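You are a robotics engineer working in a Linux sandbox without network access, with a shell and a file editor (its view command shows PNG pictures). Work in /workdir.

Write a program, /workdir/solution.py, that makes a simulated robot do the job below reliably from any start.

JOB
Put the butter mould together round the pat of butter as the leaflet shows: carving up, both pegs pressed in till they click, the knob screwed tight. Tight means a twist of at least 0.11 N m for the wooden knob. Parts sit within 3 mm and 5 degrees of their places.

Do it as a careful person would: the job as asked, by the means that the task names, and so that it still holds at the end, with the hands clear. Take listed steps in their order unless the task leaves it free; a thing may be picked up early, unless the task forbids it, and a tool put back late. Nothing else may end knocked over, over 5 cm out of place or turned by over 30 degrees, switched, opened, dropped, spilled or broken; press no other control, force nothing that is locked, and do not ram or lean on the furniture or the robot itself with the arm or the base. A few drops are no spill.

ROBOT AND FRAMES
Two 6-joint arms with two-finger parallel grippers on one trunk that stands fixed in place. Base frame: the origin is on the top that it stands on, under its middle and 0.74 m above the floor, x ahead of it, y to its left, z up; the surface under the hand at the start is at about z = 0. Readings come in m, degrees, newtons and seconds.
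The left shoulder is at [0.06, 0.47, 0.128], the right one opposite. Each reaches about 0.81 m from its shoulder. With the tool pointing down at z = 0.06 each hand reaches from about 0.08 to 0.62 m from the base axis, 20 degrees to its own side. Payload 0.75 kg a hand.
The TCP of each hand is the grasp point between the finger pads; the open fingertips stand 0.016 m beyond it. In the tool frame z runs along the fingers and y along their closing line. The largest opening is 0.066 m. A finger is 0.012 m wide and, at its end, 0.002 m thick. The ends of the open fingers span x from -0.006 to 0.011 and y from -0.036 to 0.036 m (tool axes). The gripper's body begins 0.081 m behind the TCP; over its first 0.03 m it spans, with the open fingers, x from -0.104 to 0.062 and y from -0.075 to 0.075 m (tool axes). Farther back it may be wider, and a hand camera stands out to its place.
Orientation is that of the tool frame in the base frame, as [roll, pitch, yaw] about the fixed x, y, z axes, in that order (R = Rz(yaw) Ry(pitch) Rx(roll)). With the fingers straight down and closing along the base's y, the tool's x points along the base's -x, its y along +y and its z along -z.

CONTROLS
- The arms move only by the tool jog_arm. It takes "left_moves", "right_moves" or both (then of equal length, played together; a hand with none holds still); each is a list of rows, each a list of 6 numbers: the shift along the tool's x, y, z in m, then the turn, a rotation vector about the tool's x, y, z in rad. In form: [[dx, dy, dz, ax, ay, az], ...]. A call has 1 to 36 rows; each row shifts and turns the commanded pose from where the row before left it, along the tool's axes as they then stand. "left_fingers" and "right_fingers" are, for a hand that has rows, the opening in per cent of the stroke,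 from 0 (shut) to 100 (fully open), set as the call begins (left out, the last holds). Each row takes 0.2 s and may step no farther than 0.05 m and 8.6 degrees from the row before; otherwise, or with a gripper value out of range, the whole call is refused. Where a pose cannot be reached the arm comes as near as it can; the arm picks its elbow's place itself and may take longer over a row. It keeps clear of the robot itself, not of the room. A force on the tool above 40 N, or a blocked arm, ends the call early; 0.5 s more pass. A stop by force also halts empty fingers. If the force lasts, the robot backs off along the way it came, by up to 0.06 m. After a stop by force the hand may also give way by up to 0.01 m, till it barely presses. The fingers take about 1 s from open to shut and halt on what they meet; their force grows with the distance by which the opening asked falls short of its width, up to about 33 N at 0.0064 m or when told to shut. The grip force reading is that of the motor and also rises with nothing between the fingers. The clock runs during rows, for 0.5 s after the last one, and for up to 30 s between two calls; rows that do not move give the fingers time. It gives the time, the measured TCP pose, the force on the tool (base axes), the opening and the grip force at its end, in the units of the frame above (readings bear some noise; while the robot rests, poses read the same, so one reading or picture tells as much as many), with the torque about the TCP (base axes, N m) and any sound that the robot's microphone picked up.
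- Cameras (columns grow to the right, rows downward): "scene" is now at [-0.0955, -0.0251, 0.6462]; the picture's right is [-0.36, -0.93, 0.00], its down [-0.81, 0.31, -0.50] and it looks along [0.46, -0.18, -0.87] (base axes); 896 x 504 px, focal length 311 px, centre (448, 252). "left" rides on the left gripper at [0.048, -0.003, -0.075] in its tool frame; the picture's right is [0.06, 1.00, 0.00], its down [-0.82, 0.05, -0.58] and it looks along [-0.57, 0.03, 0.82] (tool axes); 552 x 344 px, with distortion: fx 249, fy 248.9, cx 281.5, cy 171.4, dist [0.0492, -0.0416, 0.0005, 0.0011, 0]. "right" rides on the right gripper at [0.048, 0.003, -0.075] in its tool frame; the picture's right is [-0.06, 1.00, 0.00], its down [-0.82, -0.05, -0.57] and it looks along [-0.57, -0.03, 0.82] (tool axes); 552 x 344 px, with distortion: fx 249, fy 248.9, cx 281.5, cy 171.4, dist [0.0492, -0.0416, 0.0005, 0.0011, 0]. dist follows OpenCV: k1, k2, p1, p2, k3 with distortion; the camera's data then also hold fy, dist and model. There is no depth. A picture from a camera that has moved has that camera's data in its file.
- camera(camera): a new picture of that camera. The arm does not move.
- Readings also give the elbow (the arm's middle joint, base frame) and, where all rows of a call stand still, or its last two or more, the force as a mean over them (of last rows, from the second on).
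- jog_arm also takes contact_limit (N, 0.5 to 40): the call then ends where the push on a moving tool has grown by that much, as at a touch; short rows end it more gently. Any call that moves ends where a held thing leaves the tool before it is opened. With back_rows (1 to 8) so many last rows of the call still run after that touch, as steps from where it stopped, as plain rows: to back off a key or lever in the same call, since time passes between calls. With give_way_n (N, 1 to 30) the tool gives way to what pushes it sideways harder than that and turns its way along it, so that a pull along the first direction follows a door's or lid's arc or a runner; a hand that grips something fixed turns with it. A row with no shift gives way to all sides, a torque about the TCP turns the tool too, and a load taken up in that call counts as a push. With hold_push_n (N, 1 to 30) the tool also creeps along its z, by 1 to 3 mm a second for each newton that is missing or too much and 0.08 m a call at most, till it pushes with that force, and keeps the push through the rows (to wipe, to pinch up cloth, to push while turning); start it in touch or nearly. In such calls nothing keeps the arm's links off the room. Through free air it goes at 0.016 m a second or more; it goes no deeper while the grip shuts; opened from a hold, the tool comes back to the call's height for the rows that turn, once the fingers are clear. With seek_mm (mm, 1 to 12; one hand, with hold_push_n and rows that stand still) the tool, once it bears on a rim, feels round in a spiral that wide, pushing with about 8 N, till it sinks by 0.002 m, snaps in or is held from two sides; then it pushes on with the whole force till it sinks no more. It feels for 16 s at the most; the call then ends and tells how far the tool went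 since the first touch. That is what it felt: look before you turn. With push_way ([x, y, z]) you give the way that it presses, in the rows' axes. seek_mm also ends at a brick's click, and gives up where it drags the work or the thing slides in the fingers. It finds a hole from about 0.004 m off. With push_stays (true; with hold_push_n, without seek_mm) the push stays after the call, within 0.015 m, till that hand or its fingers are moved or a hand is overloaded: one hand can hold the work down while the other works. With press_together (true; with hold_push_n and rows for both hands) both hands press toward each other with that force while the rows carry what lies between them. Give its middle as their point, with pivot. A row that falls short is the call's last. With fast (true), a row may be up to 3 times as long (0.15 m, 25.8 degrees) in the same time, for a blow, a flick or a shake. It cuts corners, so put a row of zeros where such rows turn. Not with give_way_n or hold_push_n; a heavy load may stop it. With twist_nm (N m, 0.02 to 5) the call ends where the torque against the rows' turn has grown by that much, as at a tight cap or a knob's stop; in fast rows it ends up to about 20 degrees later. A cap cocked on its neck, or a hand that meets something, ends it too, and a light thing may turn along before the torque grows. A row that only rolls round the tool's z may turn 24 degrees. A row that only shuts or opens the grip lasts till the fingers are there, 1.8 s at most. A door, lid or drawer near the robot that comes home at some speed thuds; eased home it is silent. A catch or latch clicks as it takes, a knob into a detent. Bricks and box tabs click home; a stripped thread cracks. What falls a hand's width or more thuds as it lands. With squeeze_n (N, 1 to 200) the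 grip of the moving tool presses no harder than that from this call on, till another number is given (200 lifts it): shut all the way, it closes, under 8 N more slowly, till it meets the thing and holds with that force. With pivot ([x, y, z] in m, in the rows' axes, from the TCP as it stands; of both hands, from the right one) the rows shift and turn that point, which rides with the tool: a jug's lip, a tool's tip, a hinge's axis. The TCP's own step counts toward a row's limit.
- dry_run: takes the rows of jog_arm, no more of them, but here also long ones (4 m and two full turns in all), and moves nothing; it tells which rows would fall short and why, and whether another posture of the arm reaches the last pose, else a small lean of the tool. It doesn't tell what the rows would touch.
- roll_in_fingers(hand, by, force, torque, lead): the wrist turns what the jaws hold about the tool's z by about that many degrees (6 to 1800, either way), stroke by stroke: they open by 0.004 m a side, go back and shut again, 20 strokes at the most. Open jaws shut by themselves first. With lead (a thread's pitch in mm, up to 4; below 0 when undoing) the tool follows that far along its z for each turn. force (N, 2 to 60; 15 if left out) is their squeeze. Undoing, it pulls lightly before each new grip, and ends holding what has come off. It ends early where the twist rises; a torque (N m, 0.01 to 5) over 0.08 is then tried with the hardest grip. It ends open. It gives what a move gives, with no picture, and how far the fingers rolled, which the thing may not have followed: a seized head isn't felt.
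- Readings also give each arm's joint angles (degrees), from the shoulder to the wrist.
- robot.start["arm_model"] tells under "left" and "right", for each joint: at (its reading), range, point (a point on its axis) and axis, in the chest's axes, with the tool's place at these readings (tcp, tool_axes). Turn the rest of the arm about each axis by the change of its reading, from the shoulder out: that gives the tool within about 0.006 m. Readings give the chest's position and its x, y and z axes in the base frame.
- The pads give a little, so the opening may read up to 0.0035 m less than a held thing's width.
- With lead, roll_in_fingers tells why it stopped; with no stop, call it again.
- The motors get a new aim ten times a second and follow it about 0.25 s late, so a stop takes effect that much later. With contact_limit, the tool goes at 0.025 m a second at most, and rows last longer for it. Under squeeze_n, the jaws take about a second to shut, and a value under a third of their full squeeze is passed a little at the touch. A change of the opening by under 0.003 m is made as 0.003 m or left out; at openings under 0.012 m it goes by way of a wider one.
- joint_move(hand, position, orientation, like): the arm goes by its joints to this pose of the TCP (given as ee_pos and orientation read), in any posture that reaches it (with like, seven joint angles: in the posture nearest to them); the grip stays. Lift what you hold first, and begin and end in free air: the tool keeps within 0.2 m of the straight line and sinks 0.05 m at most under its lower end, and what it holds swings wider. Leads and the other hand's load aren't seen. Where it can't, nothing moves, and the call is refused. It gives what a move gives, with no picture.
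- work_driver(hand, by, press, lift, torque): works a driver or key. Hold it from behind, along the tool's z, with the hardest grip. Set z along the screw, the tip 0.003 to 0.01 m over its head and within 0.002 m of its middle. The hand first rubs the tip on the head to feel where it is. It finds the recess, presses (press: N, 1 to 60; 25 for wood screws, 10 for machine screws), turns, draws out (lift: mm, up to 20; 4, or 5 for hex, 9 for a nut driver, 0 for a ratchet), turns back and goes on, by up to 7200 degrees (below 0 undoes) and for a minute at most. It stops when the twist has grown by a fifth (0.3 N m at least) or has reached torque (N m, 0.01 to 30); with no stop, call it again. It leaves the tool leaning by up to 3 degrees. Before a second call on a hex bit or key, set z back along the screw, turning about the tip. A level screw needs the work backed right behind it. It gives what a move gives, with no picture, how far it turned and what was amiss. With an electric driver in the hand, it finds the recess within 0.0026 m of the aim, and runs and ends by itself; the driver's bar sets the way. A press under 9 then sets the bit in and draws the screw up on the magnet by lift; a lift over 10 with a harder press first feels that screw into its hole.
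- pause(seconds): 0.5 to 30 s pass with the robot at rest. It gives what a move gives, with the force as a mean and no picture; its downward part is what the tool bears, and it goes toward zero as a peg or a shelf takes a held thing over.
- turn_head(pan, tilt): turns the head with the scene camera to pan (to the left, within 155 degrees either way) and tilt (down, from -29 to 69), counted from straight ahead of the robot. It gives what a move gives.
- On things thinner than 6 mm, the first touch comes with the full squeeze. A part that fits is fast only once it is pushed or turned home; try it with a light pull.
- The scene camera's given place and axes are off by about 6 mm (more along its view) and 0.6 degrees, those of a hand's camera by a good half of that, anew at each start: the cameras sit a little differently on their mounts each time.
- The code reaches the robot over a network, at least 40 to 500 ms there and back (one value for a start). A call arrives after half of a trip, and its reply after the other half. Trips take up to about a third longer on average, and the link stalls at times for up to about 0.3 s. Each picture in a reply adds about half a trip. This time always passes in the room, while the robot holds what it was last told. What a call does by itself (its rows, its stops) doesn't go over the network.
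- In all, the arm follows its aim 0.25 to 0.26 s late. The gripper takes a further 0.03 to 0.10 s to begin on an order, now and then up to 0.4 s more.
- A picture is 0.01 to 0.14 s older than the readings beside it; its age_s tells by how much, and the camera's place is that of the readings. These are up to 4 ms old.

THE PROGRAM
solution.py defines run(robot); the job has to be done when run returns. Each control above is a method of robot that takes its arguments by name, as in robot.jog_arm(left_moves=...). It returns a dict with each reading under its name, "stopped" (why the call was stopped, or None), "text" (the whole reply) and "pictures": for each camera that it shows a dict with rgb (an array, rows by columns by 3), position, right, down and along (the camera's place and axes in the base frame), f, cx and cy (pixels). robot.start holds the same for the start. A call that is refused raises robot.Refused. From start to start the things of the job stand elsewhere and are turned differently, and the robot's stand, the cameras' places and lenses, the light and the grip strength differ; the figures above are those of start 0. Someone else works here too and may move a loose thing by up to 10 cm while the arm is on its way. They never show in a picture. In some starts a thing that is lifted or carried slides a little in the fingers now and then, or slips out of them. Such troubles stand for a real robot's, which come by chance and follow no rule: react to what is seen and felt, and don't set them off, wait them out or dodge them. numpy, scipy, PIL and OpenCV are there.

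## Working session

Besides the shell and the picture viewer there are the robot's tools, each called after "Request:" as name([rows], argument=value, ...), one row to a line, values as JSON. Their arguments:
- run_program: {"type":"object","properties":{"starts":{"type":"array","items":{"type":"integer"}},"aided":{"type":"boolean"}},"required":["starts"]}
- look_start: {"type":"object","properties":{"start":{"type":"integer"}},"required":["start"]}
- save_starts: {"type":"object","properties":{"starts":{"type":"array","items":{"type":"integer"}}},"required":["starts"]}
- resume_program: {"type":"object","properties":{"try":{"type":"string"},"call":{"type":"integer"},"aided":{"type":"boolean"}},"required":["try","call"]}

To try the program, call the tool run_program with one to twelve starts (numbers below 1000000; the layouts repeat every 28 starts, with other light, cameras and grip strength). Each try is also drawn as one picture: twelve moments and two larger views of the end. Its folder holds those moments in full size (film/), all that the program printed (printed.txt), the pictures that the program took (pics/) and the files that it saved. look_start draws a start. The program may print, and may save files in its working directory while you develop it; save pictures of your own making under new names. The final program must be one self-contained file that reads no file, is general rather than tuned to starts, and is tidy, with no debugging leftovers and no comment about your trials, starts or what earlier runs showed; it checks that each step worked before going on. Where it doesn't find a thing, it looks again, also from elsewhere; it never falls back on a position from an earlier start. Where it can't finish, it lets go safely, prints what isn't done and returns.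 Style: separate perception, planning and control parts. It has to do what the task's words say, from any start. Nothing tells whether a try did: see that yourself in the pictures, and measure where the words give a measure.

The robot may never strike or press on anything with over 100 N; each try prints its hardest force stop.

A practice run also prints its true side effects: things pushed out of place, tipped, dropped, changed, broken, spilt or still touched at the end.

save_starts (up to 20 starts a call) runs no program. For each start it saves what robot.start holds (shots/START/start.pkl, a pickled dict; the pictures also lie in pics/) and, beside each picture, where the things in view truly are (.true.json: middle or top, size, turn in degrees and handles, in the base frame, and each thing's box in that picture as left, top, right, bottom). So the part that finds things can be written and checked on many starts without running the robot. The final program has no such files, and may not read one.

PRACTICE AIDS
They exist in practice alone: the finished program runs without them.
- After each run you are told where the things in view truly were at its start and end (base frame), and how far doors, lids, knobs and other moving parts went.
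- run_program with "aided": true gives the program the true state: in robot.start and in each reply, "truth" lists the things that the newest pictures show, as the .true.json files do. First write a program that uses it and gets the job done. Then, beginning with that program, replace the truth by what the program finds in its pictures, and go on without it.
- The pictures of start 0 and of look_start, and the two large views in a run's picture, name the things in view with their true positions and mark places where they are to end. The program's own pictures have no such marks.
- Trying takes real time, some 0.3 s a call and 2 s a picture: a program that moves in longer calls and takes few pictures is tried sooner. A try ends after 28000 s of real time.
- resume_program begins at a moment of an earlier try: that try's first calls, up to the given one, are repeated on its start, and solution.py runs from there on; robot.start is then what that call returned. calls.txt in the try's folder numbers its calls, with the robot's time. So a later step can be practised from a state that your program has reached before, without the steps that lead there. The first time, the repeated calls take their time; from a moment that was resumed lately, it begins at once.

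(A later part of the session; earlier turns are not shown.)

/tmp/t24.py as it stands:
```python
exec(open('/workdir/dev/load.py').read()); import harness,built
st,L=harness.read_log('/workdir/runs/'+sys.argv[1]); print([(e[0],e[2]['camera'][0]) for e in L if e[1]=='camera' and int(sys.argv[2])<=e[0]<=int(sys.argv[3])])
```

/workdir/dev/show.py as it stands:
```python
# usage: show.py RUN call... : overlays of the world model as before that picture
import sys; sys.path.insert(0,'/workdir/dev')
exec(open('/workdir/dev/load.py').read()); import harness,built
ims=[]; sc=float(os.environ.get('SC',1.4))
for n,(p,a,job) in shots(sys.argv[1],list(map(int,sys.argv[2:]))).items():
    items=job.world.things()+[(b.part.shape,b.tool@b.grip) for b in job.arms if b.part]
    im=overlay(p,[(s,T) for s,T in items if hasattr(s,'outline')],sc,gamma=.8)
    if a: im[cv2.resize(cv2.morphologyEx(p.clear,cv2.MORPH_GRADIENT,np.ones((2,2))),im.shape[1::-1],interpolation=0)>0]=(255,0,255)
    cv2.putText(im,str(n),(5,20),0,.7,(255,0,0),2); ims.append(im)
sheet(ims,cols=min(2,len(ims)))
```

```bash
cd /workdir && cat src/h_job.py
```

```text
class Mover:
    """Moves the arms about, takes parts, passes them on and lets them go."""

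    def __init__(self, world, arms, observer, planner):
        self.world, self.arms, self.observer, self.planner = world, arms, observer, planner

    def travel(self, arm, goal, **options):
        path = self.planner.path(arm, goal)
        if path is None:
            raise Trouble(f"the {arm.name} arm has no free path")
        arm.follow(path, **options)

    def go(self, arm, goal, **options):
        """Goes through free air; an idle arm that is in the way moves off first."""
        other, (points, room) = self.planner.other(arm), self.planner.load(arm)
        if not other.part and apart(other.tool, rest_of(other))[0] > 0.03:
            crowded = clearance(carry(goal, points), room, self.planner.beside(arm)) < 0.015
            if crowded or self.planner.path(arm, goal) is None:
                self.travel(other, rest_of(other))
        self.travel(arm, goal, **options)

    def park(self, arm):
        if apart(arm.tool, rest_of(arm))[0] < 0.03:
            return
        if self.world.board is None:
            arm.anchor()
            arm.follow(np.linspace(arm.kinematics.solve(arm.tool), arm.kinematics.solve(rest_of(arm)), 10))
        else:
            self.go(arm, rest_of(arm))

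    def seek(self, part, survey):
        """Looks for a lost part from close by, where the scene's picture hints at it."""
        spot, seeds = self.observer.hint(survey, part)
        pictures, self.planner.unseen = [], [(SOMEWHERE, frame(position=spot))]
        try:
            for arm, view in self.planner.lookouts(spot):
                self.park(self.planner.other(arm))
                self.go(arm, view, opening=FULL_OPENING)
                pictures.append(arm.look())
            for arm in self.arms:
                self.park(arm)
        finally:
            self.planner.unseen = []
        if pictures:
            self.observer.search(part, spot, seeds, survey.picture, pictures)

    def aim(self, arm, part, grasp):
        tool = self.planner.pick(arm, part, grasp)[1]
        if tool is None:
            raise Trouble(f"the {part.kind} cannot be gripped as planned")
        return tool

    def look_closely(self, arm, part, grasp):
        self.go(arm, self.planner.view(arm, part.pose[:3, 3], self.aim(arm, part, grasp)), opening=grasp.opening)
        guesses = None if part.propped else rests_near(part.shape, part.pose, self.world.board)
        self.observer.spot(arm, part, 16 * MM, guesses)

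    def approach(self, arm, part, grasp):
        """Brings the open fingers round a part; returns the pose that they were sent to."""
        hold = inverse(part.pose) @ self.aim(arm, part, grasp)
        self.go(arm, backed(part.pose @ hold, 0.035))
        for back in (0.012, 0):
            self.observer.spot(arm, part, 6 * MM)
            arm.settle(backed(part.pose @ hold, back), spread([1, 1, 2] if back else [0.8, 0.8, 1.2], 0.5), 3)
        return part.pose @ hold

    def shut(self, arm, part, grasp, tool, squeeze=FULL_SQUEEZE):
        """Shuts the fingers on the part; `tool` is the pose that they were sent to."""
        arm.part, arm.grip = part, inverse(arm.tool) @ part.pose
        arm.taken = Grasp(inverse(part.pose) @ tool @ inverse(grasp.skew), grasp.width)
        arm.fingers(0, squeeze_n=BUTTER_SQUEEZE if part.kind == "butter" else squeeze)
        dbg("shut", arm.opening / MM, "miss", difference(inverse(arm.grip), arm.taken.tool) / spread(1, 1))
        if not arm.holds():
            arm.part = None
            part.doubts += part.holder is None
            arm.fingers(grasp.opening)
            raise Trouble(f"the fingers did not close on the {part.kind} as they should")
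        part.holder, part.doubts = arm, 0

    def fetch(self, arm, part, grasp):
        """Takes a part from where it lies and lifts it clear, unless a close look rules the grasp out."""
        part.failed.append((arm, grasp))
        self.look_closely(arm, part, grasp)
        if self.planner.pick(arm, part, grasp)[1] is None:
            return
        self.shut(arm, part, grasp, self.approach(arm, part, grasp))
        arm.reach(shifted(arm.tool, Z * (self.planner.lift_of(part, part.pose) + 0.01)))
        part.propped = False
        if not arm.holds():
            raise Trouble(f"the {part.kind} did not stay in the fingers")
        part.failed.clear()
        self.observer.in_hand(arm)

    def let_go(self, arm):
        part = arm.part
        arm.trace([arm.tool])
        part.pose = arm.tool @ arm.grip
        arm.fingers(FULL_OPENING if part.kind == "butter" else arm.taken.release)
        part.holder = None if part.holder is arm else part.holder
        arm.part = None
        arm.reach(backed(arm.tool, 0.035))

    def recover(self, arm):
        """After a mishap: finds out whether the hand still holds its part, and draws it clear."""
        arm.wait(1.5)
        part = arm.part
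        if part and not arm.holds():
            arm.part = None
            part.holder = next((other for other in self.arms if other.part is part), None)
            if part.holder is None:
                part.lose(arm.tool @ arm.grip)
        if arm.part and part.seat is not None:
            self.let_go(arm)
        elif arm.part:
            arm.reach(shifted(arm.tool, Z * self.planner.lift_of(part, arm.tool @ arm.grip)), 3 * MM)
            part.propped = False
        elif hand_clearance(arm.tool, arm.opening, self.planner.obstacles() + self.planner.beside(arm), 0.05) < 0.05:
            arm.reach(backed(arm.tool, 0.035))

    def hand_over(self, giver, taker, grasp):
        part = giver.part
        pose = self.planner.meeting(giver, giver.grasp(), taker, grasp)[1]
        if pose is None:
            raise Trouble(f"the {part.kind} cannot be passed on")
        self.go(giver, pose @ inverse(giver.grip))
        self.observer.in_hand(giver, 8 * MM)
        part.pose = giver.tool @ giver.grip
        self.go(taker, backed(part.pose @ grasp.tool, 0.06), opening=grasp.opening + 6 * MM)
        for reach, back in ((12 * MM, 0.025), (5 * MM, 0)):
            self.observer.spot(taker, part, reach)
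            taker.settle(backed(part.pose @ grasp.tool, back), spread(1.2, 0.5), 3)
        self.shut(taker, part, grasp, part.pose @ grasp.tool)
        self.let_go(giver)
        if not taker.holds():
            raise Trouble(f"the {part.kind} did not stay in the fingers")
        self.park(giver)
        self.observer.in_hand(taker, 6 * MM)

    def put_down(self, arm, stop):
        """Stands the held part on the table."""
        tool = self.planner.pick(arm, arm.part, arm.grasp(), stop)[1]
        stop = stop if tool is None else tool @ arm.grip
        self.go(arm, shifted(stop, Z * 0.025) @ inverse(arm.grip))
        self.observer.in_hand(arm, 8 * MM)
        arm.reach(shifted(stop, -Z * 2 * MM) @ inverse(arm.grip), 3 * MM)
        dbg("put down", difference(arm.tool @ arm.grip, stop) / spread(1, 1))
        self.let_go(arm)

    def give_up(self, arm):
        """Sets down whatever the hand holds, on free ground if it gets there."""
        part = arm.part
        with contextlib.suppress(Trouble):
            stops = self.planner.free_spots(part, (arm.tool @ arm.grip)[:3, :3])
            stop = next((stop for stop in stops if strain(arm, stop @ inverse(arm.grip)) < 6), None)
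            if stop is not None:
                self.go(arm, shifted(stop, Z * 0.025) @ inverse(arm.grip))
        points, room = self.planner.load(arm)
        things, drop = self.planner.obstacles(), 0
        while clearance(carry(shifted(arm.tool, -Z * drop), points), 0 * room, things) > 0:
            drop += MM
        arm.reach(shifted(arm.tool, -Z * drop), 3 * MM)
        self.let_go(arm)
        part.lose(part.pose)


class Fitter:
    """Brings a held part into its place in the mould. Places are poses in the base's frame."""

    def __init__(self, world, observer, planner, mover):
        self.world, self.observer, self.planner, self.mover = world, observer, planner, mover

    def standing(self, arm, place):
        """The held part's pose in its place's frame."""
        return inverse(self.world.base.pose @ place) @ arm.tool @ arm.grip

    def tool_for(self, arm, place, pose):
        return self.world.base.pose @ place @ pose @ inverse(arm.grip)

    def mid_roll(self, arm, place):
        """A round part's place, turned so that the hand that holds it there can roll as far either way."""
        q = arm.calibration.read_angles(arm.kinematics.solve(self.tool_for(arm, place, np.eye(4))))
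        return place @ frame(turn(Z * q[5]))

    def sight(self, arm, place, slack=3 * MM):
        if not arm.holds():
            raise Trouble(f"the {arm.part.kind} did not stay in the fingers")
        self.observer.sight(arm, self.planner.other(arm), slack)
        dbg("stands", difference(self.standing(arm, place), np.eye(4)) / spread(1, 1))
        return self.standing(arm, place)

    def hover(self, arm, seat):
        """Brings the held part over its seat and the free arm's camera to it; returns the part's place."""
        planner, part = self.planner, arm.part
        place = planner.put(arm, part, arm.grasp(), seat)[1]
        if place is None:
            raise Trouble(f"the {part.kind} cannot be put in as it is held")
        poses = [frame(position=Z * ENTRY[part.kind]), np.eye(4)]
        for mouth in MOUTHS[part.kind][:1]:
            poses[:0] = [mouth.pose(planner.corners(arm, inverse(arm.grip), place, mouth)[0][1], 0)]
        if part.kind == "knob":
            place = self.mid_roll(arm, place)
            poses += [at(0, 0, 0, yaw) for yaw in span(SWEEP, 35)]
        tools = [self.tool_for(arm, place, pose) for pose in poses]
        self.mover.go(arm, shifted(tools[0], Z * HOVER))
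        self.mover.go(planner.other(arm), planner.watch(arm, tools), opening=FULL_OPENING)
        self.sight(arm, place, 12 * MM)
        return place

    def feed(self, arm, place, poses, step=1.5):
        """Takes the held part slowly through poses in its place's frame."""
        tools = [self.tool_for(arm, place, pose) for pose in poses]
        arm.trace([tool for a, b in zip(tools, tools[1:]) for tool in line(a, b, step * MM, 1.5 * DEG)])

    def enter(self, arm, place, mouth):
        """Feeds the held part into an opening, corner first."""
        signs = self.planner.corners(arm, inverse(arm.grip), place, mouth)[0][1]
        for dip, inset in ((2, 1), (2.4, 1.4), (2.4, 0.7), (3, 1), (1.5, 1.4), (3, 1.8)):
            arm.reach(self.tool_for(arm, place, mouth.pose(signs, -5 * MM, 1, -inset)), 3 * MM)
            self.sight(arm, place)
            for depth, within in ((-3, spread([1.2, 1.2, 1.5], 0.6)), (dip, spread([1.8, 1.8, 0.8], 1))):
                start = mouth.pose(signs, depth * MM, 1, -inset)
                arm.settle(self.tool_for(arm, place, start), within, 3)
            for poses, corners in zip(mouth.way_in(signs, dip * MM), ([signs], mouth.choices)):
                self.feed(arm, place, [start] + poses)
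                start, standing = poses[-1], self.sight(arm, place)
                sunk = min(mouth.sunk(corner, standing) for corner in corners)
                wanted = min(mouth.sunk(signs, start), mouth.deepest(arm.grip))
                dbg("sunk", sunk / MM, "of", wanted / MM)
                if sunk < max(0.45 * wanted, wanted - 4.5 * MM):
                    break
            else:
                return
            arm.trim = np.zeros(6)
            arm.reach(shifted(arm.tool, Z * (mouth.sunk(signs, standing) + 5 * MM)), 3 * MM)
            if not mouth.admits(arm.grip):
                break
        raise Trouble(f"the {arm.part.kind} finds no way in")

    def lay_on(self, arm, place):
        """Lowers the held part squarely on to its place; where it lands beside that, it is aimed off by as much."""
        arm.reach(self.tool_for(arm, place, at(0, 0, 9)), 3 * MM)
        self.sight(arm, place)
        aim = np.zeros(2)
        for within in (0.7, 0.7, 0.9, 1.1, 1.3, 1.5):
            arm.settle(self.tool_for(arm, place, at(*aim, 5)), spread([1, 1, 2.5], 0.5), 2)
            self.feed(arm, place, [at(*aim, 5), at(*aim, -1.5)], 1)
            miss = self.standing(arm, place)[:2, 3] / MM
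            dbg("landed", miss)
            if np.linalg.norm(miss) < within:
                return
            aim -= 0.6 * miss

    def drop_into(self, arm, place, rim, least, depth, lift):
        """Feeds the held peg into a hole, and returns how often it had to be lifted again; sizes in millimetres."""
        for count, (x, y) in enumerate([(0, 0), (0, 0), (1, 0), (-1, 0), (0, 1), (0, -1), (1, 1), (-1, -1)]):
            arm.reach(self.tool_for(arm, place, at(0, 0, rim + lift)), 3 * MM)
            self.sight(arm, place, 5 * MM)
            arm.settle(self.tool_for(arm, place, at(x, y, rim + 3.5)), spread([0.7, 0.7, 1.5], 0.5), 3)
            self.feed(arm, place, [at(x, y, rim + 3.5), at(x, y, rim - depth)])
            height = self.standing(arm, place)[2, 3] / MM
            dbg("peg", (x, y), difference(self.standing(arm, place), np.eye(4)) / spread(1, 1), arm.force)
            if height < rim - least:
                return count
        raise Trouble("the peg finds no way in")

    def thread(self, arm, place):
        """Feeds the held peg through its yoke into the base; a peg that is lifted again may drag the yoke along."""
        yoke = min(self.world.of_kind("yoke"), key=lambda yoke: apart(yoke.seat, place)[0])
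        self.drop_into(arm, place, rim=81, least=3.3, depth=8, lift=6)
        if self.drop_into(arm, place, rim=13, least=2, depth=10, lift=32):
            self.check(arm, yoke, yoke.seat)

    def press_home(self, arm, place):
        """Pushes on the peg's head with the shut fingertips till it clicks."""
        rotation, top = arm.tool[:3, :3], (self.world.base.pose @ place)[:3, 3]
        tips = np.array([FINGER_TIP, FINGER_HEEL]) * [1, 0, 1] @ rotation.T
        head = frame(rotation, top - np.average(tips, 0, np.exp((tips[:, 2].min() - tips[:, 2]) / (1.5 * MM))))
        for _ in range(3):
            if arm.clicked():
                return
            arm.reach(shifted(head, Z * 0.025))
            arm.fingers(0)
            arm.settle(shifted(head, Z * 8 * MM), spread([1, 1, 1.5], 0.5))
            arm.reach(shifted(head, Z * 3.5 * MM), 2 * MM)
            for force in range(9, 31, 3):
                arm.press(shifted(head, Z * 3.5 * MM), [force - 4.5, force - 3, force - 1.5, force][2 * (force > 9):])
                dbg("press", force, arm.force, difference(arm.tool, head) / spread(1, 1), arm.heard)
                if arm.clicked():
                    break
            arm.reach(shifted(head, Z * 0.03))
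        if not arm.clicked():
            raise Trouble("the peg does not click")

    def stroke(self, arm, place, height, start, end, orbit=0):
        """The tool poses that turn the knob from one angle to another, clockwise from above for a growing one."""
        angles = np.linspace(start, end, int(abs(end - start) / 8) + 2)[1:]
        return [self.tool_for(arm, place, at(orbit * np.cos(angle / 20), orbit * np.sin(angle / 20), height, -angle))
                for angle in angles]

    def catch_thread(self, arm, place):
        """Starts the held knob on its stud, and pulls lightly to see the plate come along."""
        knob, plate, angle = arm.part, self.world.of_kind("plate")[0], 0
        for orbit in (0, 1.5, 2.5, 1.5):
            arm.trace(self.stroke(arm, place, 14, angle, -SWEEP))
            self.sight(arm, place)
            arm.settle(self.tool_for(arm, place, at(0, 0, 9, SWEEP)), spread([0.7, 0.7, 1.5], 0.5), 3)
            self.feed(arm, place, [at(0, 0, 9, SWEEP), at(0, 0, 4, SWEEP)], 1)
            arm.screw(self.stroke(arm, place, 3, -SWEEP, SWEEP, orbit), 1.5)
            knob.seat, angle = place, SWEEP
            arm.reach(self.tool_for(arm, place, at(0, 0, 14, -angle)), 2 * MM)
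            dbg("lifted", difference(self.standing(arm, place), np.eye(4)) / spread(1, 1))
            if self.observer.risen(plate, 10 * MM):
                return self.feed(arm, place, [at(0, 0, 14, -angle), at(0, 0, 3, -angle)])
            knob.seat = None
        raise Trouble("the knob does not catch its thread")

    def spin(self, arm, place, height, idle):
        """Turns the knob for one stroke or till it is snug, which it returns; notes the twists of free turning."""
        for angle in range(-SWEEP, SWEEP, SWEEP // 2):
            if arm.screw(self.stroke(arm, place, height, angle, angle + SWEEP // 2), twist_nm=SNUG) or arm.twist > SNUG:
                return True
            idle.append(arm.twist)
        return False

    def wrench(self, arm, place, height, idle):
        """Turns the snug knob on in small steps, till it has twice taken a tight twist; returns the twists."""
        twists = [0, 0]
        for angle in range(-SWEEP, 48 - SWEEP, 6):
            if sorted(twists)[-2] < TIGHT:
                arm.screw(self.stroke(arm, place, height, angle, angle + 6))
                twists.append(arm.twist - np.median(idle))
        dbg("twists", np.array(twists), "idle", np.array(idle))
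        return sorted(twists)

    def tighten(self):
        """Screws the started knob down stroke by stroke, till it is tight."""
        knob, grasp = self.world.of_kind("knob")[0], grasps_of("knob")[0]
        arm = min(self.planner.arms, key=lambda arm: self.planner.pick(arm, knob, grasp)[0])
        self.mover.park(self.planner.other(arm))
        self.mover.look_closely(arm, knob, grasp)
        tool = self.mover.approach(arm, knob, grasp)
        arm.grip = inverse(grasp.tool)
        place = self.mid_roll(arm, inverse(self.world.base.pose) @ tool @ arm.grip)
        if knob.doubts > 1 or apart(place, knob.seat)[0] > 0.012:
            knob.seat = None
            raise Trouble("the knob is not on its stud")
        proud = np.clip((place[2, 3] - knob.seat[2, 3]) / MM, 0, 5)
        squeeze, idle, snug = SCREWING_SQUEEZE, [0.04], False
        for count in range(13):
            arm.grip, height = inverse(grasp.tool), -min(0.85 * count, proud)
            arm.fingers(grasp.width + 9 * MM)
            angle = -np.arctan2(*self.standing(arm, place)[1::-1, 0]) / DEG
            arm.trace(self.stroke(arm, place, height, angle, -SWEEP))
            self.mover.shut(arm, knob, grasp, tool, squeeze)
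            arm.grip = inverse(grasp.tool)
            dbg("stroke", count, snug, angle, proud, arm.opening / MM, self.standing(arm, place)[:3, 3] / MM)
            if not snug:
                snug = self.spin(arm, place, height, idle)
                continue
            twists = self.wrench(arm, place, height, idle)
            if twists[-2] >= TIGHT:
                self.mover.let_go(arm)
                self.check(arm, knob, knob.seat)
                self.world.tight = True
                return
            snug = twists[-3] > SNUG / 2
            squeeze = FULL_SQUEEZE if snug else squeeze
        self.mover.let_go(arm)
        knob.seat = knob.seat if squeeze == FULL_SQUEEZE or snug else None
        raise Trouble("the knob does not get tight")

    def check(self, arm, part, place):
        """Makes sure that a part that has been let go sits in its place, looking from afar if need be."""
        free = self.planner.other(arm) if arm.part else arm
        for again in (False, True):
            if again:
                self.mover.go(free, self.planner.view(free, part.pose[:3, 3]), opening=FULL_OPENING)
            try:
                part.pose = self.observer.inspect(arm, self.planner.other(arm), part, place)
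            except Trouble:
                continue
            seat = inverse(self.world.base.pose) @ part.pose
            corners = box_points(part.shape.bounds, 1)[1::2]
            miss = np.abs(carry(seat, corners) - carry(place, corners)).max(0)
            dbg("SEATED", part.kind, difference(seat, place) / spread(1, 1), miss / MM)
            if np.all(miss < np.array(SEATED[part.kind]) * MM + part.leeway):
                part.seat = seat if part.kind == "butter" else place
                part.pose = self.world.base.pose @ part.seat
                return
        part.leeway = min(part.leeway + LEEWAY / 2, LEEWAY) if part.kind == "butter" else 0
        raise Trouble(f"the {part.kind} does not sit in its place")

    def fit(self, arm, seat):
        part, self.world.jostled = arm.part, True
        place = self.hover(arm, seat)
        arm.heard = ""
        for mouth in MOUTHS[part.kind]:
            self.enter(arm, place, mouth)
        if part.kind == "end":
            arm.reach(self.tool_for(arm, place, frame(position=Z * LET_GO["end"])), 3 * MM)
        elif part.kind == "butter":
            self.lay_on(arm, place)
        elif part.kind == "peg":
            self.thread(arm, place)
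        elif part.kind == "knob":
            self.catch_thread(arm, place)
        part.propped = True
        self.mover.let_go(arm)
        if part.kind == "peg":
            self.press_home(arm, place)
        self.world.jostled = False
        if part.kind != "knob":
            self.check(arm, part, place)

    def review(self, part, seat):
        """Whether a part that no hand has just let go sits in a seat, as the nearer free hand sees it."""
        spot, pose = (self.world.base.pose @ seat)[:3, 3], part.pose
        arm = min((arm for arm in self.planner.arms if not arm.part),
                  key=lambda arm: np.linalg.norm(arm.kinematics.shoulder - spot))
        self.mover.go(arm, self.planner.view(arm, spot), opening=FULL_OPENING)
        try:
            self.check(arm, part, seat)
        except Trouble:
            part.pose = pose
            if self.world.base.doubts:
                raise
            return False
        return True

    def nudge(self, plate):
        """Pushes a plate that has fallen on the mould off its rim, from all sides; returns whether it then sits."""
        for points in NUDGES:
            arm, (start, end) = self.planner.push(plate, carry(self.world.base.pose, points))
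            self.mover.go(arm, shifted(start, Z * 0.04), opening=0)
            arm.settle(shifted(start, Z * 0.016), spread(1.5, 1), 2)
            for tool, step in ((start, 3), (end, 1.5), (shifted(end, Z * 0.04), 5)):
                arm.reach(tool, step * MM)
        return self.review(plate, SEATS["plate"][0])


class Job:
    """Takes the steps of the leaflet in turn."""

    # How many steps are taken at the most, and how often each is attempted.
    STEPS, ATTEMPTS = 16, 9

    # Tilt, lean and spin of the hand for the views that calibrate an arm.
    CALIBRATION_VIEWS = [(15, 0, 0), (35, -20, 50), (5, 20, 110), (30, 22, -50), (10, -22, -110), (45, 0, 0),
                         (0, 0, 50), (25, 0, -25)]

    def __init__(self, robot):
        self.robot, self.world = robot, World()
        self.arms = [Arm(robot, "left"), Arm(robot, "right")]
        self.observer, self.planner = Observer(self.world, self.arms), Planner(self.world, self.arms)
        self.mover = Mover(self.world, self.arms, self.observer, self.planner)
        self.fitter = Fitter(self.world, self.observer, self.planner, self.mover)

    def survey(self):
        """Looks over the table, from other places too as long as a part is missing; returns the first look."""
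        for arm in self.arms:
            self.mover.park(arm)
        surveys = []
        for pan in (0, 25, -25):
            self.robot.turn_head(pan=pan, tilt=58)
            surveys.append(self.observer.scene(self.robot.camera(camera="scene")["pictures"]["scene"]))
            self.observer.take_stock(surveys[-1])
            if all(part.pose is not None or part.doubts > 1 for part in self.world.parts):
                break
        return surveys[0]

    def locate(self, kind):
        """Finds out where the parts lie, and returns those of this kind that are still to be seated."""
        survey, parts = self.survey(), self.world.due(kind)
        if kind == "plate" and self.observer.lidded(survey) and self.fitter.nudge(parts[0]):
            raise Trouble("the plate had fallen on the mould, and has been pushed in")
        for part in self.world.loose():
            if part.pose is None and (part in parts or not part.sought):
                self.mover.seek(part, survey)
        if any(part.pose is None and len(part.sought) < 2 for part in parts) or all(p.pose is None for p in parts):
            raise Trouble(f"the {kind} is nowhere to be seen")
        parts = [part for part in parts if part.pose is not None]
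        for part in parts:
            part.backdrop = Backdrop(survey.picture, part)
        return parts

    def calibrate(self):
        """Learns each arm's errors from views of the base, which must stay where it is meanwhile."""
        world, start = self.world, self.robot.start
        for arm in self.arms:
            self.mover.park(arm)
            arm.calibration = Calibration(arm.name, arm.kinematics)
        world.forget()
        self.survey()
        if world.base.pose is None:
            raise Trouble("the base is nowhere to be seen")
        surveyed = world.base.pose = levelled(world.base.pose, BASE_TOP)
        for arm in self.arms:
            arm.calibration.fit_mount(start["pictures"][arm.name], start[arm.name + "_opening"])
            for view in self.CALIBRATION_VIEWS:
                goal = aimed(arm, world.base.pose[:3, 3], *view, 0.26)
                if strain(arm, goal) < 6 and len(arm.calibration.views) < 6:
                    self.mover.go(arm, goal)
                    self.observer.calibration_view(arm, surveyed)
            self.mover.park(arm)
        calibrated = world.base.pose
        world.move_all(calibrated @ inverse(surveyed))
        self.survey()
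        if world.base.pose is not calibrated or min(len(arm.calibration.views) for arm in self.arms) < 3:
            raise Trouble("the hands' cameras do not see the base where it was")

    def take(self, kind):
        """Gets a part into the hand that will seat it; returns that arm and the seat."""
        parts = []
        for _ in range(5):
            held = [arm.part for arm in self.arms if arm.part]
            if held and self.world.base.doubts:
                self.survey()
            parts = held or parts or self.locate(kind)
            route = self.planner.route(parts, self.world.open_seats(kind))
            if route.part is None:
                for part in parts:
                    if part.holder is not None:
                        self.mover.give_up(part.holder)
                    part.lose(part.pose)
                raise Trouble(f"the hands cannot bring the {kind} to its place")
            dbg("ROUTE", kind, route.cost, *[f"{a.name} {g.tool[2, 2]:.2f}" for a, g in route.holds], route.stop is not None)
            arm, grasp = route.holds[0]
            if not arm.part:
                self.mover.fetch(arm, route.part, grasp)
            if not arm.part:
                continue
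            for taker, grasp in route.holds[1:]:
                self.mover.hand_over(arm, taker, grasp)
                arm = taker
            if route.stop is None:
                return arm, route.seat
            self.mover.put_down(arm, route.stop)
            parts = []
        raise Trouble(f"the {kind} does not get any nearer to its place")

    def step(self):
        """Fits the next part."""
        kind = self.world.undone()[0]
        self.empty_hands(but=kind)
        if self.world.open_seats(kind):
            arm, seat = self.take(kind)
            if self.world.jostled:
                self.audit()
            self.fitter.fit(arm, seat)
        if kind == "knob":
            self.fitter.tighten()
        dbg("DONE", kind)

    def audit(self):
        """Looks whether a seated part has been knocked out of its place."""
        self.world.jostled = False
        for part in self.world.unsecured():
            self.survey()
            if not self.fitter.review(part, part.seat):
                part.seat, part.doubts = None, 1
                self.empty_hands()
                raise Trouble(f"the {part.kind} has been knocked out of its place")

    def empty_hands(self, but=None):
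        for arm in self.arms:
            if arm.part and arm.part.kind != but:
                self.mover.give_up(arm)

    def persist(self, action):
        """Does something; takes it up afresh after a mishap, and starts over at every third of the same sort."""
        mishaps = []
        while len(mishaps) < self.ATTEMPTS:
            try:
                for arm in self.arms if mishaps else ():
                    self.mover.recover(arm)
                if mishaps and mishaps.count(mishaps[-1]) % 3 == 0:
                    self.empty_hands()
                    self.audit()
                return action()
            except (Trouble, self.robot.Refused) as trouble:
                print(f"Mishap: {trouble}.")
                dbg("MISHAP", trouble)
                mishaps.append(str(trouble))
        raise Trouble("too many mishaps")

    def clear_hands(self):
        for arm in self.arms:
            with contextlib.suppress(Trouble, self.robot.Refused):
                self.mover.recover(arm)
                if arm.part:
                    self.mover.give_up(arm)
                self.mover.park(arm)

    def work(self):
        with contextlib.suppress(Trouble):
            self.persist(self.calibrate)
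            for _ in range(self.STEPS):
                if self.world.undone():
                    self.persist(self.step)
        self.clear_hands()
        undone = self.world.undone()
        print(f"Not done: {', '.join(undone)}." if undone else "The mould is together and its knob is tight.")


def run(robot):
    Job(robot).work()
```

```bash
cd /workdir && awk '$1>=461 && $1<=565' runs/066_start192/dbg.txt | cut -c1-200 | head -90; python /tmp/t24.py 066_start192 540 565; python /tmp/t24.py 066_start192 940 965
```

```text
461 anchored [-0.31 -0.21 -0.7   0.05  0.07  0.05]
461 align 0.88 346 [-1.09 -0.47 -0.09  0.13  0.19  0.12]
461 align 0.86 631 [ 0.74  2.5  -0.7  -0.3   0.05  0.1 ]
461 align 0.8 286 [-1.34  1.37 -1.27 -0.04 -0.15 -0.15]
461 align 0.73 32 [ 0.25  0.05 -0.15 -0.03 -0.58  0.15]
461 align 0.81 272 [ 1.4  -2.3   0.45  0.11  0.03 -0.18]
461 search [0.22 0.22 0.21 0.21 0.2  0.2  0.2  0.2 ]
461 search [0.22 0.19 0.18 0.18 0.18 0.17 0.17 0.17]
461 search [0.21 0.16 0.14]
461 fuse [0.94 0.67 0.94 0.98] [-0.43  0.91  0.82  0.03  0.08 -0.03]
461 fuse [0.86 0.93 0.89 0.93 1.  ] [ 0.11  0.42  0.46 -0.   -0.02  0.01]
461 polished 0.61/142 0.65/159 0.87/30 0.62/140 0.63/159 [331.88 168.01 124.89] [-0.48  0.53  0.7 ]
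461 fuse [] [0. 0. 0. 0. 0. 0.]
461 fuse [] [0. 0. 0. 0. 0. 0.]
461 polished 0.18/76 0.26/32 0.29/60 0.38/139 0.17/127 [284.18 171.54 121.48] [-0.01  0.67  0.74]
461 fuse [] [0. 0. 0. 0. 0. 0.]
461 fuse [] [0. 0. 0. 0. 0. 0.]
461 polished 0.19/157 0.33/104 0.21/86 0.37/133 0.33/146 [283.58 174.11 120.46] [0.15 0.66 0.73]
461 merits [0.62 0.25 0.28] [0.21 0.16 0.14]
461 FOUND end 0.62 [331.88 168.01 124.89] [-0.48  0.53  0.7 ]
461 ROUTE end 0.86 left -1.00 False
463 anchored [ 0.08 -0.05 -0.88  0.19  0.2  -0.25]
464 spot end 0.77 180 [-3.92 -0.26  0.1  -0.9  -0.1   1.86]
466 anchored [ 0.83 -1.04 -3.03  0.11  0.56 -0.37]
467 spot end 0.79 178 [-1.42  0.44  0.19 -0.65 -1.41  1.24]
468 settle [-0.55  0.77  2.92 -0.27 -0.58  0.17]
469 settle [-0.64 -0.42  1.05 -0.14 -0.18 -0.18]
470 spot end 0.64 124 [-2.26  1.44  1.72 -1.    0.41  0.22]
471 settle [-0.51 -0.08  1.   -0.13  0.12  0.08]
472 shut 6.8 miss [ 0.66 -0.84 -0.34 -0.03 -0.19 -0.01]
474 held 0.78 58 [ 1.69  0.96  0.66 -0.11 -4.62  0.63]
476 anchored [ 1.83  0.27  0.29 -0.19  0.28  0.1 ]
478 confirm plate 1.19 [ 0.11  0.12 -0.   -0.02 -0.   -0.04]
478 confirm yoke 1.03 [ 0.13 -0.24 -0.09 -0.24  0.03 -0.01]
478 confirm yoke 0.84 [-0.18 -0.09  0.07  0.06 -0.21  0.02]
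478 confirm knob 0.62 [-0.12  0.15 -0.01  0.02 -0.13 -0.01]
480 anchored [-1.29 -0.68  0.92 -0.09  0.04  0.08]
482 fits 0.75/767 0.84/86 0.68/170 0.00/0
482 fuse [1. 1. 1.] [-2.18 -0.82  0.35  0.07  0.41  0.16]
482 base [ 2.15  0.63  0.72 -0.09 -0.64  0.08]
482 SEATED end [-0.37  1.48  0.43  0.41  0.3   0.1 ] [0.43 1.49 0.7 ]
484 anchored [ 0.3   0.35 -0.5   0.13  0.18 -0.03]
484 watch 40 1.42
486 anchored [ 0.24 -0.09  1.19 -0.11 -0.35  0.12]
488 fits 0.61/643 0.81/67 0.68/656 0.49/181
488 fuse [0.99 1.   1.  ] [-2.25  3.86  0.64  0.48  0.46  0.7 ]
488 base [-1.24 -0.11  0.24  0.15 -0.52  0.59]
488 grip [-1.13 -0.44  0.8  -0.07  0.09 -0.55]
488 stands [16.62 -2.64 77.69 -3.1  18.06 -1.23]
491 fits 0.65/581 0.65/79 0.72/594 0.50/185
491 fuse [0.99 1.   1.  ] [-1.92  4.01  1.16  0.73 -0.04  0.83]
491 base [ 0.05 -0.15  0.01 -0.12  0.06 -0.07]
491 grip [-3.38  0.04 -5.2  -0.03  4.43  0.06]
491 stands [16.2  -2.21 73.    0.37 17.76 -2.07]
492 settle [-1.49  0.78 -2.67  0.34  0.24 -0.33]
493 settle [-1.    0.36 -2.28  0.24  0.14 -0.24]
494 settle [-0.99  0.26 -2.18  0.24  0.14 -0.04]
495 settle [-3.95  0.38 -5.12  0.75  0.73 -0.37]
496 settle [-2.87 -0.37 -4.05  0.53  0.25 -1.1 ]
497 settle [-1.95 -0.09 -2.77  0.44  0.13 -0.4 ]
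500 fits 0.64/491 0.60/80 0.66/554 0.39/136
500 fuse [1. 1. 1.] [-1.84  4.12 -0.44  0.43  0.28  0.95]
500 base [ 0.03 -0.14 -0.3   0.15  0.93 -0.27]
500 grip [ 0.89 -0.02 -2.71  0.39  4.64 -0.6 ]
500 stands [17.24  6.65 62.48  0.21 15.43 -0.43]
500 sunk -1.74 of 5.0
504 fits 0.67/545 0.69/112 0.65/631 0.40/136
504 fuse [1.   1.   0.99] [-2.08  4.05 -1.47  0.27  1.09  0.77]
504 base [-0.57  0.95  0.61  0.3   0.11  0.07]
504 grip [ 2.17  0.34  3.7  -0.38  3.98  0.62]
504 stands [15.98  2.24 61.3  -0.29 17.36 -2.93]
505 settle [ 0.58 -1.44  2.47 -0.64 -0.18  0.45]
506 settle [-0.31 -1.01  1.99 -0.45 -0.07  0.3 ]
507 settle [-0.31 -1.11  1.29 -0.35  0.03  0.32]
508 settle [-1.98 -1.1  -2.26  0.13  0.34  0.04]
509 settle [-1.9  -1.61 -1.58  0.03  0.25 -0.28]
510 settle [-1.5  -1.62 -1.38  0.03  0.15 -0.28]
513 fits 0.81/434 0.72/125 0.78/541 0.52/212
513 fuse [0.98 0.1  0.96 0.22] [-1.68  3.96 -0.8   0.34 -0.23  1.04]
513 base [-0.02 -0.36 -0.11 -0.16  0.15 -0.11]
513 grip [-0.77 -0.5   1.34  0.02  5.61 -0.52]
513 stands [14.64  4.34 59.51  2.08 14.95 -0.75]
513 sunk 0.21 of 5.4
517 fits 0.72/538 0.69/113 0.70/621 0.56/163
517 fuse [0.99 0.85 0.91 0.12] [-1.59  3.7  -2.35  0.23  0.06  1.02]
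517 base [0.58 0.02 2.36 0.1  2.97 0.25]
517 grip [-2.04  0.46 -1.31 -0.29 -0.07  0.12]
517 stands [17.24 10.09 64.09 -6.65 17.4  -2.32]
518 settle [ 2.63 -0.56  1.14 -0.31 -0.18  0.35]
519 settle [ 1.08 -0.61  1.45 -0.21 -0.28  0.28]
[(540, 'r'), (548, 'l'), (549, 'r'), (551, 'l'), (552, 'r'), (557, 'l'), (558, 'r'), (561, 'l'), (562, 'r')]
[(946, 'l'), (947, 'r'), (949, 'l'), (950, 'r'), (955, 'l'), (956, 'r'), (959, 'l'), (960, 'r')]
```

```bash
cd /workdir && sed -n 1,140p src/f_planning.py
```

```text
# ======================================================================
# Planning
# ======================================================================

# Ways to grip: a point on the surface, the way in, the closing line, the width, how deep the
# fingertips go, how far the grip may shift along the edge and in what steps, and the largest lean.
GRIPS = {
    "block": [((0, 0, 0), -Z, Y, 59, 7, 36, 12, 50)],
    "butter": [((0, 0, 0), -Z, Y, 54, 21, 16, 8, 60)],
    "side": [((0, 0, 0), -Z, Y, 12, 9.5, 36, 18, 60)],
    "end": [((0, 0, 0), -Z, X, 8, 10.5, 22, 11, 60)],
    "yoke": [((0, 0, 0), -Z, X, 16, 11, 30, 15, 60)]
    + [((8 * face, 0, -7), -face * X, Z, 14, 12, 28, 14, 40) for face in (1, -1)]
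    + [((8 * face, 48 * leg, -27), -face * X, Y, 10, 12, 0, 1, 30) for face in (1, -1) for leg in (1, -1)],
    "peg": [((0, 0, 0), -Z, Y, 18, 14, 0, 1, 60)],
    "plate": [((0, 0, 0), -Z, Y, 58, 6.5, 36, 12, 50)],
    "knob": [((0, 0, 0), -Z, Y, 32, 15, 0, 1, 60)],
}

# The boxes by which a part that has come to lie awkwardly may be gripped from any side.
BODIES = {**{kind: SHAPES[kind].bounds for kind in ("block", "butter", "end", "plate")},
          "side": box(-90, 90, -6, 6, -62, 0), "yoke": box(-8, 8, -53, 53, -14, 0),
          "peg": box(-4, 4, -4, 4, -85, -15), "knob": box(-16, 16, -16, 16, -24, 0)}


class Mouth:
    """An opening without a lead-in, which a part enters corner first.

    The part comes leaning, so that one corner is lowest. That corner dips into the opening well inside
    its rim, slides against the walls and stays there while the part sinks and comes upright.
    """

    def __init__(self, height, depth, corner, lean, inset, beyond, sides=(1, -1)):
        self.height, self.depth, self.corner = height * MM, depth * MM, np.array(corner) * MM
        self.lean, self.inset, self.beyond = np.array(lean) * DEG, np.array(inset) * MM, np.array(beyond) * MM
        self.choices = list(itertools.product((1, -1) if lean[1] else [1], sides if lean[0] else [1]))

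    def pose(self, signs, depth, lean=1, pressed=-1):
        """The part's pose in its seat's frame, with the chosen corner so far below the rim.

        `pressed` is -1 with the corner at its inset from the walls, and 1 with the corner aimed beyond them.
        """
        corner = self.corner * [*signs, 1]
        rotation = turn(self.lean * [-signs[1], signs[0], signs[0] * signs[1]] * lean)
        aside = pressed * (self.beyond if pressed > 0 else self.inset)
        return frame(rotation, corner + np.r_[aside * signs, self.height - depth] - rotation @ corner)

    def way_in(self, signs, dip):
        """The poses that catch the dipped corner at the walls, and those that then take the part down."""
        caught = min(dip + 3 * MM, 0.7 * self.depth)
        return ([self.pose(signs, dip, 1, 1), self.pose(signs, caught, 0.8, 0.85)],
                [self.pose(signs, (caught + self.depth) / 2, 0.3, 0.5), self.pose(signs, self.depth, 0, 0)])

    def deepest(self, grip):
        """How deep the part can go before it is seated, or before fingers that hold it so meet the rim."""
        tips = carry(inverse(grip), np.array([FINGER_TIP, FINGER_HEEL]))
        return min(self.height, tips[:, 2].min() - self.corner[2]) if self.corner.all() else self.height

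    def admits(self, grip):
        """Whether a part that is held so goes in far enough to stay in when it is let go."""
        return self.deepest(grip) > 1.5 * MM

    def sunk(self, signs, pose):
        """How far below the rim the corner is, with the part at this pose in its seat's frame."""
        return self.height + self.corner[2] - carry(pose, self.corner[None] * [*signs, 1])[0, 2]


# The openings on each part's way into its seat: the height over the seat at which the part meets the rim, how
# deep it then goes, its corner, its lean, the corner's inset from the walls and how far beyond them it is aimed.
MOUTHS = {
    "block": [Mouth(4, 5.5, (49.5, 29.5, -12), (4, 2.5, 0), (3, 3), (2.5, 2.5))],
    "butter": [],
    "side": [Mouth(10, 9.5, (30, 4, -72), (18, 3, 1), (3, 3), (3, 3), sides=[-1])],
    "end": [Mouth(62, 14, (4, 34.5, -62), (4, 18, -1.3), (2.5, 2.2), (2.5, 1.5))],
    "yoke": [Mouth(20, 7, (0, 43, -34), (9, 0, 0), (0, -3), (0, -3)),
             Mouth(8, 9.5, (8, 0, -14), (0, 10, 0), (2.5, 0), (2.5, 0))],
    "peg": [],
    "plate": [Mouth(14, 5, (49, 29, -12), (4, 2.5, 0), (2.5, 2.5), (1.5, 1.5))],
    "knob": [],
}

# How far above its seat a part is clear of the mould, and how much higher it waits.
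ENTRY = {"butter": 0, "peg": 81 * MM, "knob": 6 * MM, **{kind: ways[0].height for kind, ways in MOUTHS.items() if ways}}
HOVER = 16 * MM

# How far a part rises out of its rack, and how far above its seat it is let go.
RISE = {"end": 0.03, "peg": 0.05}
LET_GO = {"end": 2.5 * MM, "plate": 9 * MM, "peg": 4.5 * MM}

# How far a seated part's upper corners may be seen off their places; the grooves hide those of an end.
SEATED = {"block": (3, 3, 2.5), "butter": (2, 2, 4.5), "side": (3, 3, 3.5), "end": (3, 8, 3.5),
          "yoke": (3, 3, 3.5), "peg": (4, 4, 4), "plate": (5, 5, 10), "knob": (5, 5, 5.5)}

# How much more the butter may be off, if laying it down again does no better.
LEEWAY = 0.7 * MM

# Where the shut fingertips begin and end each push along the mould's rim, in the base's frame.
NUDGES = [np.array(points) * [way, way, 1] * MM for points in ([(0, 54, 66), (0, 34, 66)], [(60, 25, 66), (52, 25, 66)])
          for way in (1, -1)]

# How far the hand turns either way from the middle of a screwing stroke, in degrees.
SWEEP = 140

# The tool's rotation with the fingers straight down, closing along y.
DOWNWARD = np.diag([-1.0, 1, -1])

RELAY_COST, HANDOVER_COST, FAILURE_COST = 8, 12, 2

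# How far a hand's camera looks aside from the fingers' line to see just past their tips.
SIGHT = 21 * DEG


class Grasp:
    """The tool's pose in a part's frame, the part's width between the fingers and how wide they come.

    `caution` is the share of its usual room that the hand must have; by `skew` it comes turned about its pads.
    """

    def __init__(self, tool, width, gap=14 * MM, cost=0.0, caution=1.0, skew=(0, 0, 0)):
        self.tool, self.width, self.cost, self.caution = tool, width, cost, caution
        self.skew = frame(turn(skew), PADS - turn(skew) @ PADS)
        self.opening = min(FULL_OPENING, width + gap)
        self.release = min(FULL_OPENING, width + 6 * MM)


class Route:
    """The (arm, grasp) pairs that hold a part in turn, to its seat or to a stop on the table."""

    def __init__(self, cost=np.inf, part=None, seat=None, holds=(), stop=None):
        self.cost, self.part, self.seat, self.holds, self.stop = cost, part, seat, holds, stop

    def __lt__(self, other):
        return self.cost < other.cost


def first(items):
    return items[0]
```

```bash
cd /workdir && SC=1.2 python dev/show.py 066_start192 557 558 561 562 955 956 959 960; awk '$1>=519 && $1<=565' runs/066_start192/dbg.txt | grep -E "stands|sunk|SEATED|grip" | cut -c1-200; awk '$1>=906 && $1<=962' runs/066_start192/dbg.txt | grep -E "stands|sunk|SEATED|grip|fits" | cut -c1-200
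```

```text
525 grip [-5.1   0.06  1.88  0.12  4.27 -0.26]
525 stands [15.53 -9.2  65.22  3.51 15.07 -1.  ]
525 sunk -6.44 of 5.4
529 grip [-2.26  0.33  4.86  0.94 -3.29  0.29]
529 stands [14.67 -2.38 65.71 -7.42 19.16 -1.38]
536 grip [ 0.36 -0.05 -1.27 -0.18  2.13 -0.4 ]
536 stands [16.28  2.33 60.75 -0.41 14.83 -0.75]
536 sunk 0.5 of 6.0
540 grip [ 0.62 -0.27 -1.33 -1.18  1.06  0.45]
540 stands [15.71  4.75 67.95 -4.12 16.24 -2.01]
549 grip [-1.17  0.01  1.62 -0.11  0.49  0.23]
549 stands [15.85  2.35 60.28 -2.88 15.1  -0.7 ]
549 sunk 2.31 of 4.5
552 grip [-0.78 -0.11  1.78  0.69  0.25 -0.16]
552 stands [ 5.32 -0.94 49.19 -3.02  2.19  2.85]
552 sunk 10.73 of 14.0
558 SEATED end [ 0.7  -4.14  7.09 -0.32 -0.73 -0.79] [1.18 4.2  7.33]
562 SEATED end [ 0.62  1.03  7.25  0.42 -1.45 -0.78] [1.09 1.09 7.61]
926 fits 0.65/681 0.77/100 0.63/568 0.59/183
926 grip [-1.02  0.12  8.77 -0.09  0.3   0.26]
926 stands [13.57 -0.03 71.   -4.2  17.57 -1.81]
929 fits 0.62/615 0.84/110 0.65/529 0.59/183
929 grip [ 1.36  0.28  0.33 -0.04 -0.3  -0.01]
929 stands [15.47  1.82 68.52 -4.27 17.73 -1.39]
935 fits 0.56/483 0.73/50 0.56/433 0.52/183
935 grip [ 1.65 -0.24 -1.93  0.8  -0.16  0.29]
935 stands [13.83  3.9  65.07 -2.27 14.15 -1.03]
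935 sunk -2.59 of 5.0
939 fits 0.68/561 0.81/114 0.74/520 0.55/187
939 grip [-2.97  0.36  1.34 -0.93  0.12 -0.59]
939 stands [17.51  2.6  62.76 -4.71 18.5  -0.51]
947 fits 0.72/491 0.78/62 0.72/462 0.55/170
947 grip [ 0.71 -0.55  0.26  1.04  0.56  0.59]
947 stands [14.57  4.25 58.92 -3.04 15.36 -1.32]
947 sunk 3.75 of 5.4
950 fits 0.52/328 0.91/100 0.68/392 0.64/168
950 grip [ 1.48  0.06 -9.31 -0.65  0.05 -0.01]
950 stands [-2.26  1.31 51.91  0.58 -0.38 -0.41]
950 sunk 9.71 of 14.0
956 fits 0.65/240 0.81/96 0.71/431 0.81/100
956 SEATED end [ 1.8   5.29  6.59  1.25 -1.05  0.83] [2.3  5.36 7.42]
960 fits 0.74/621 0.86/88 0.45/427 0.70/89
960 SEATED end [-1.23  6.41  0.82  0.5   0.9   1.11] [1.9 6.5 1.2]
```

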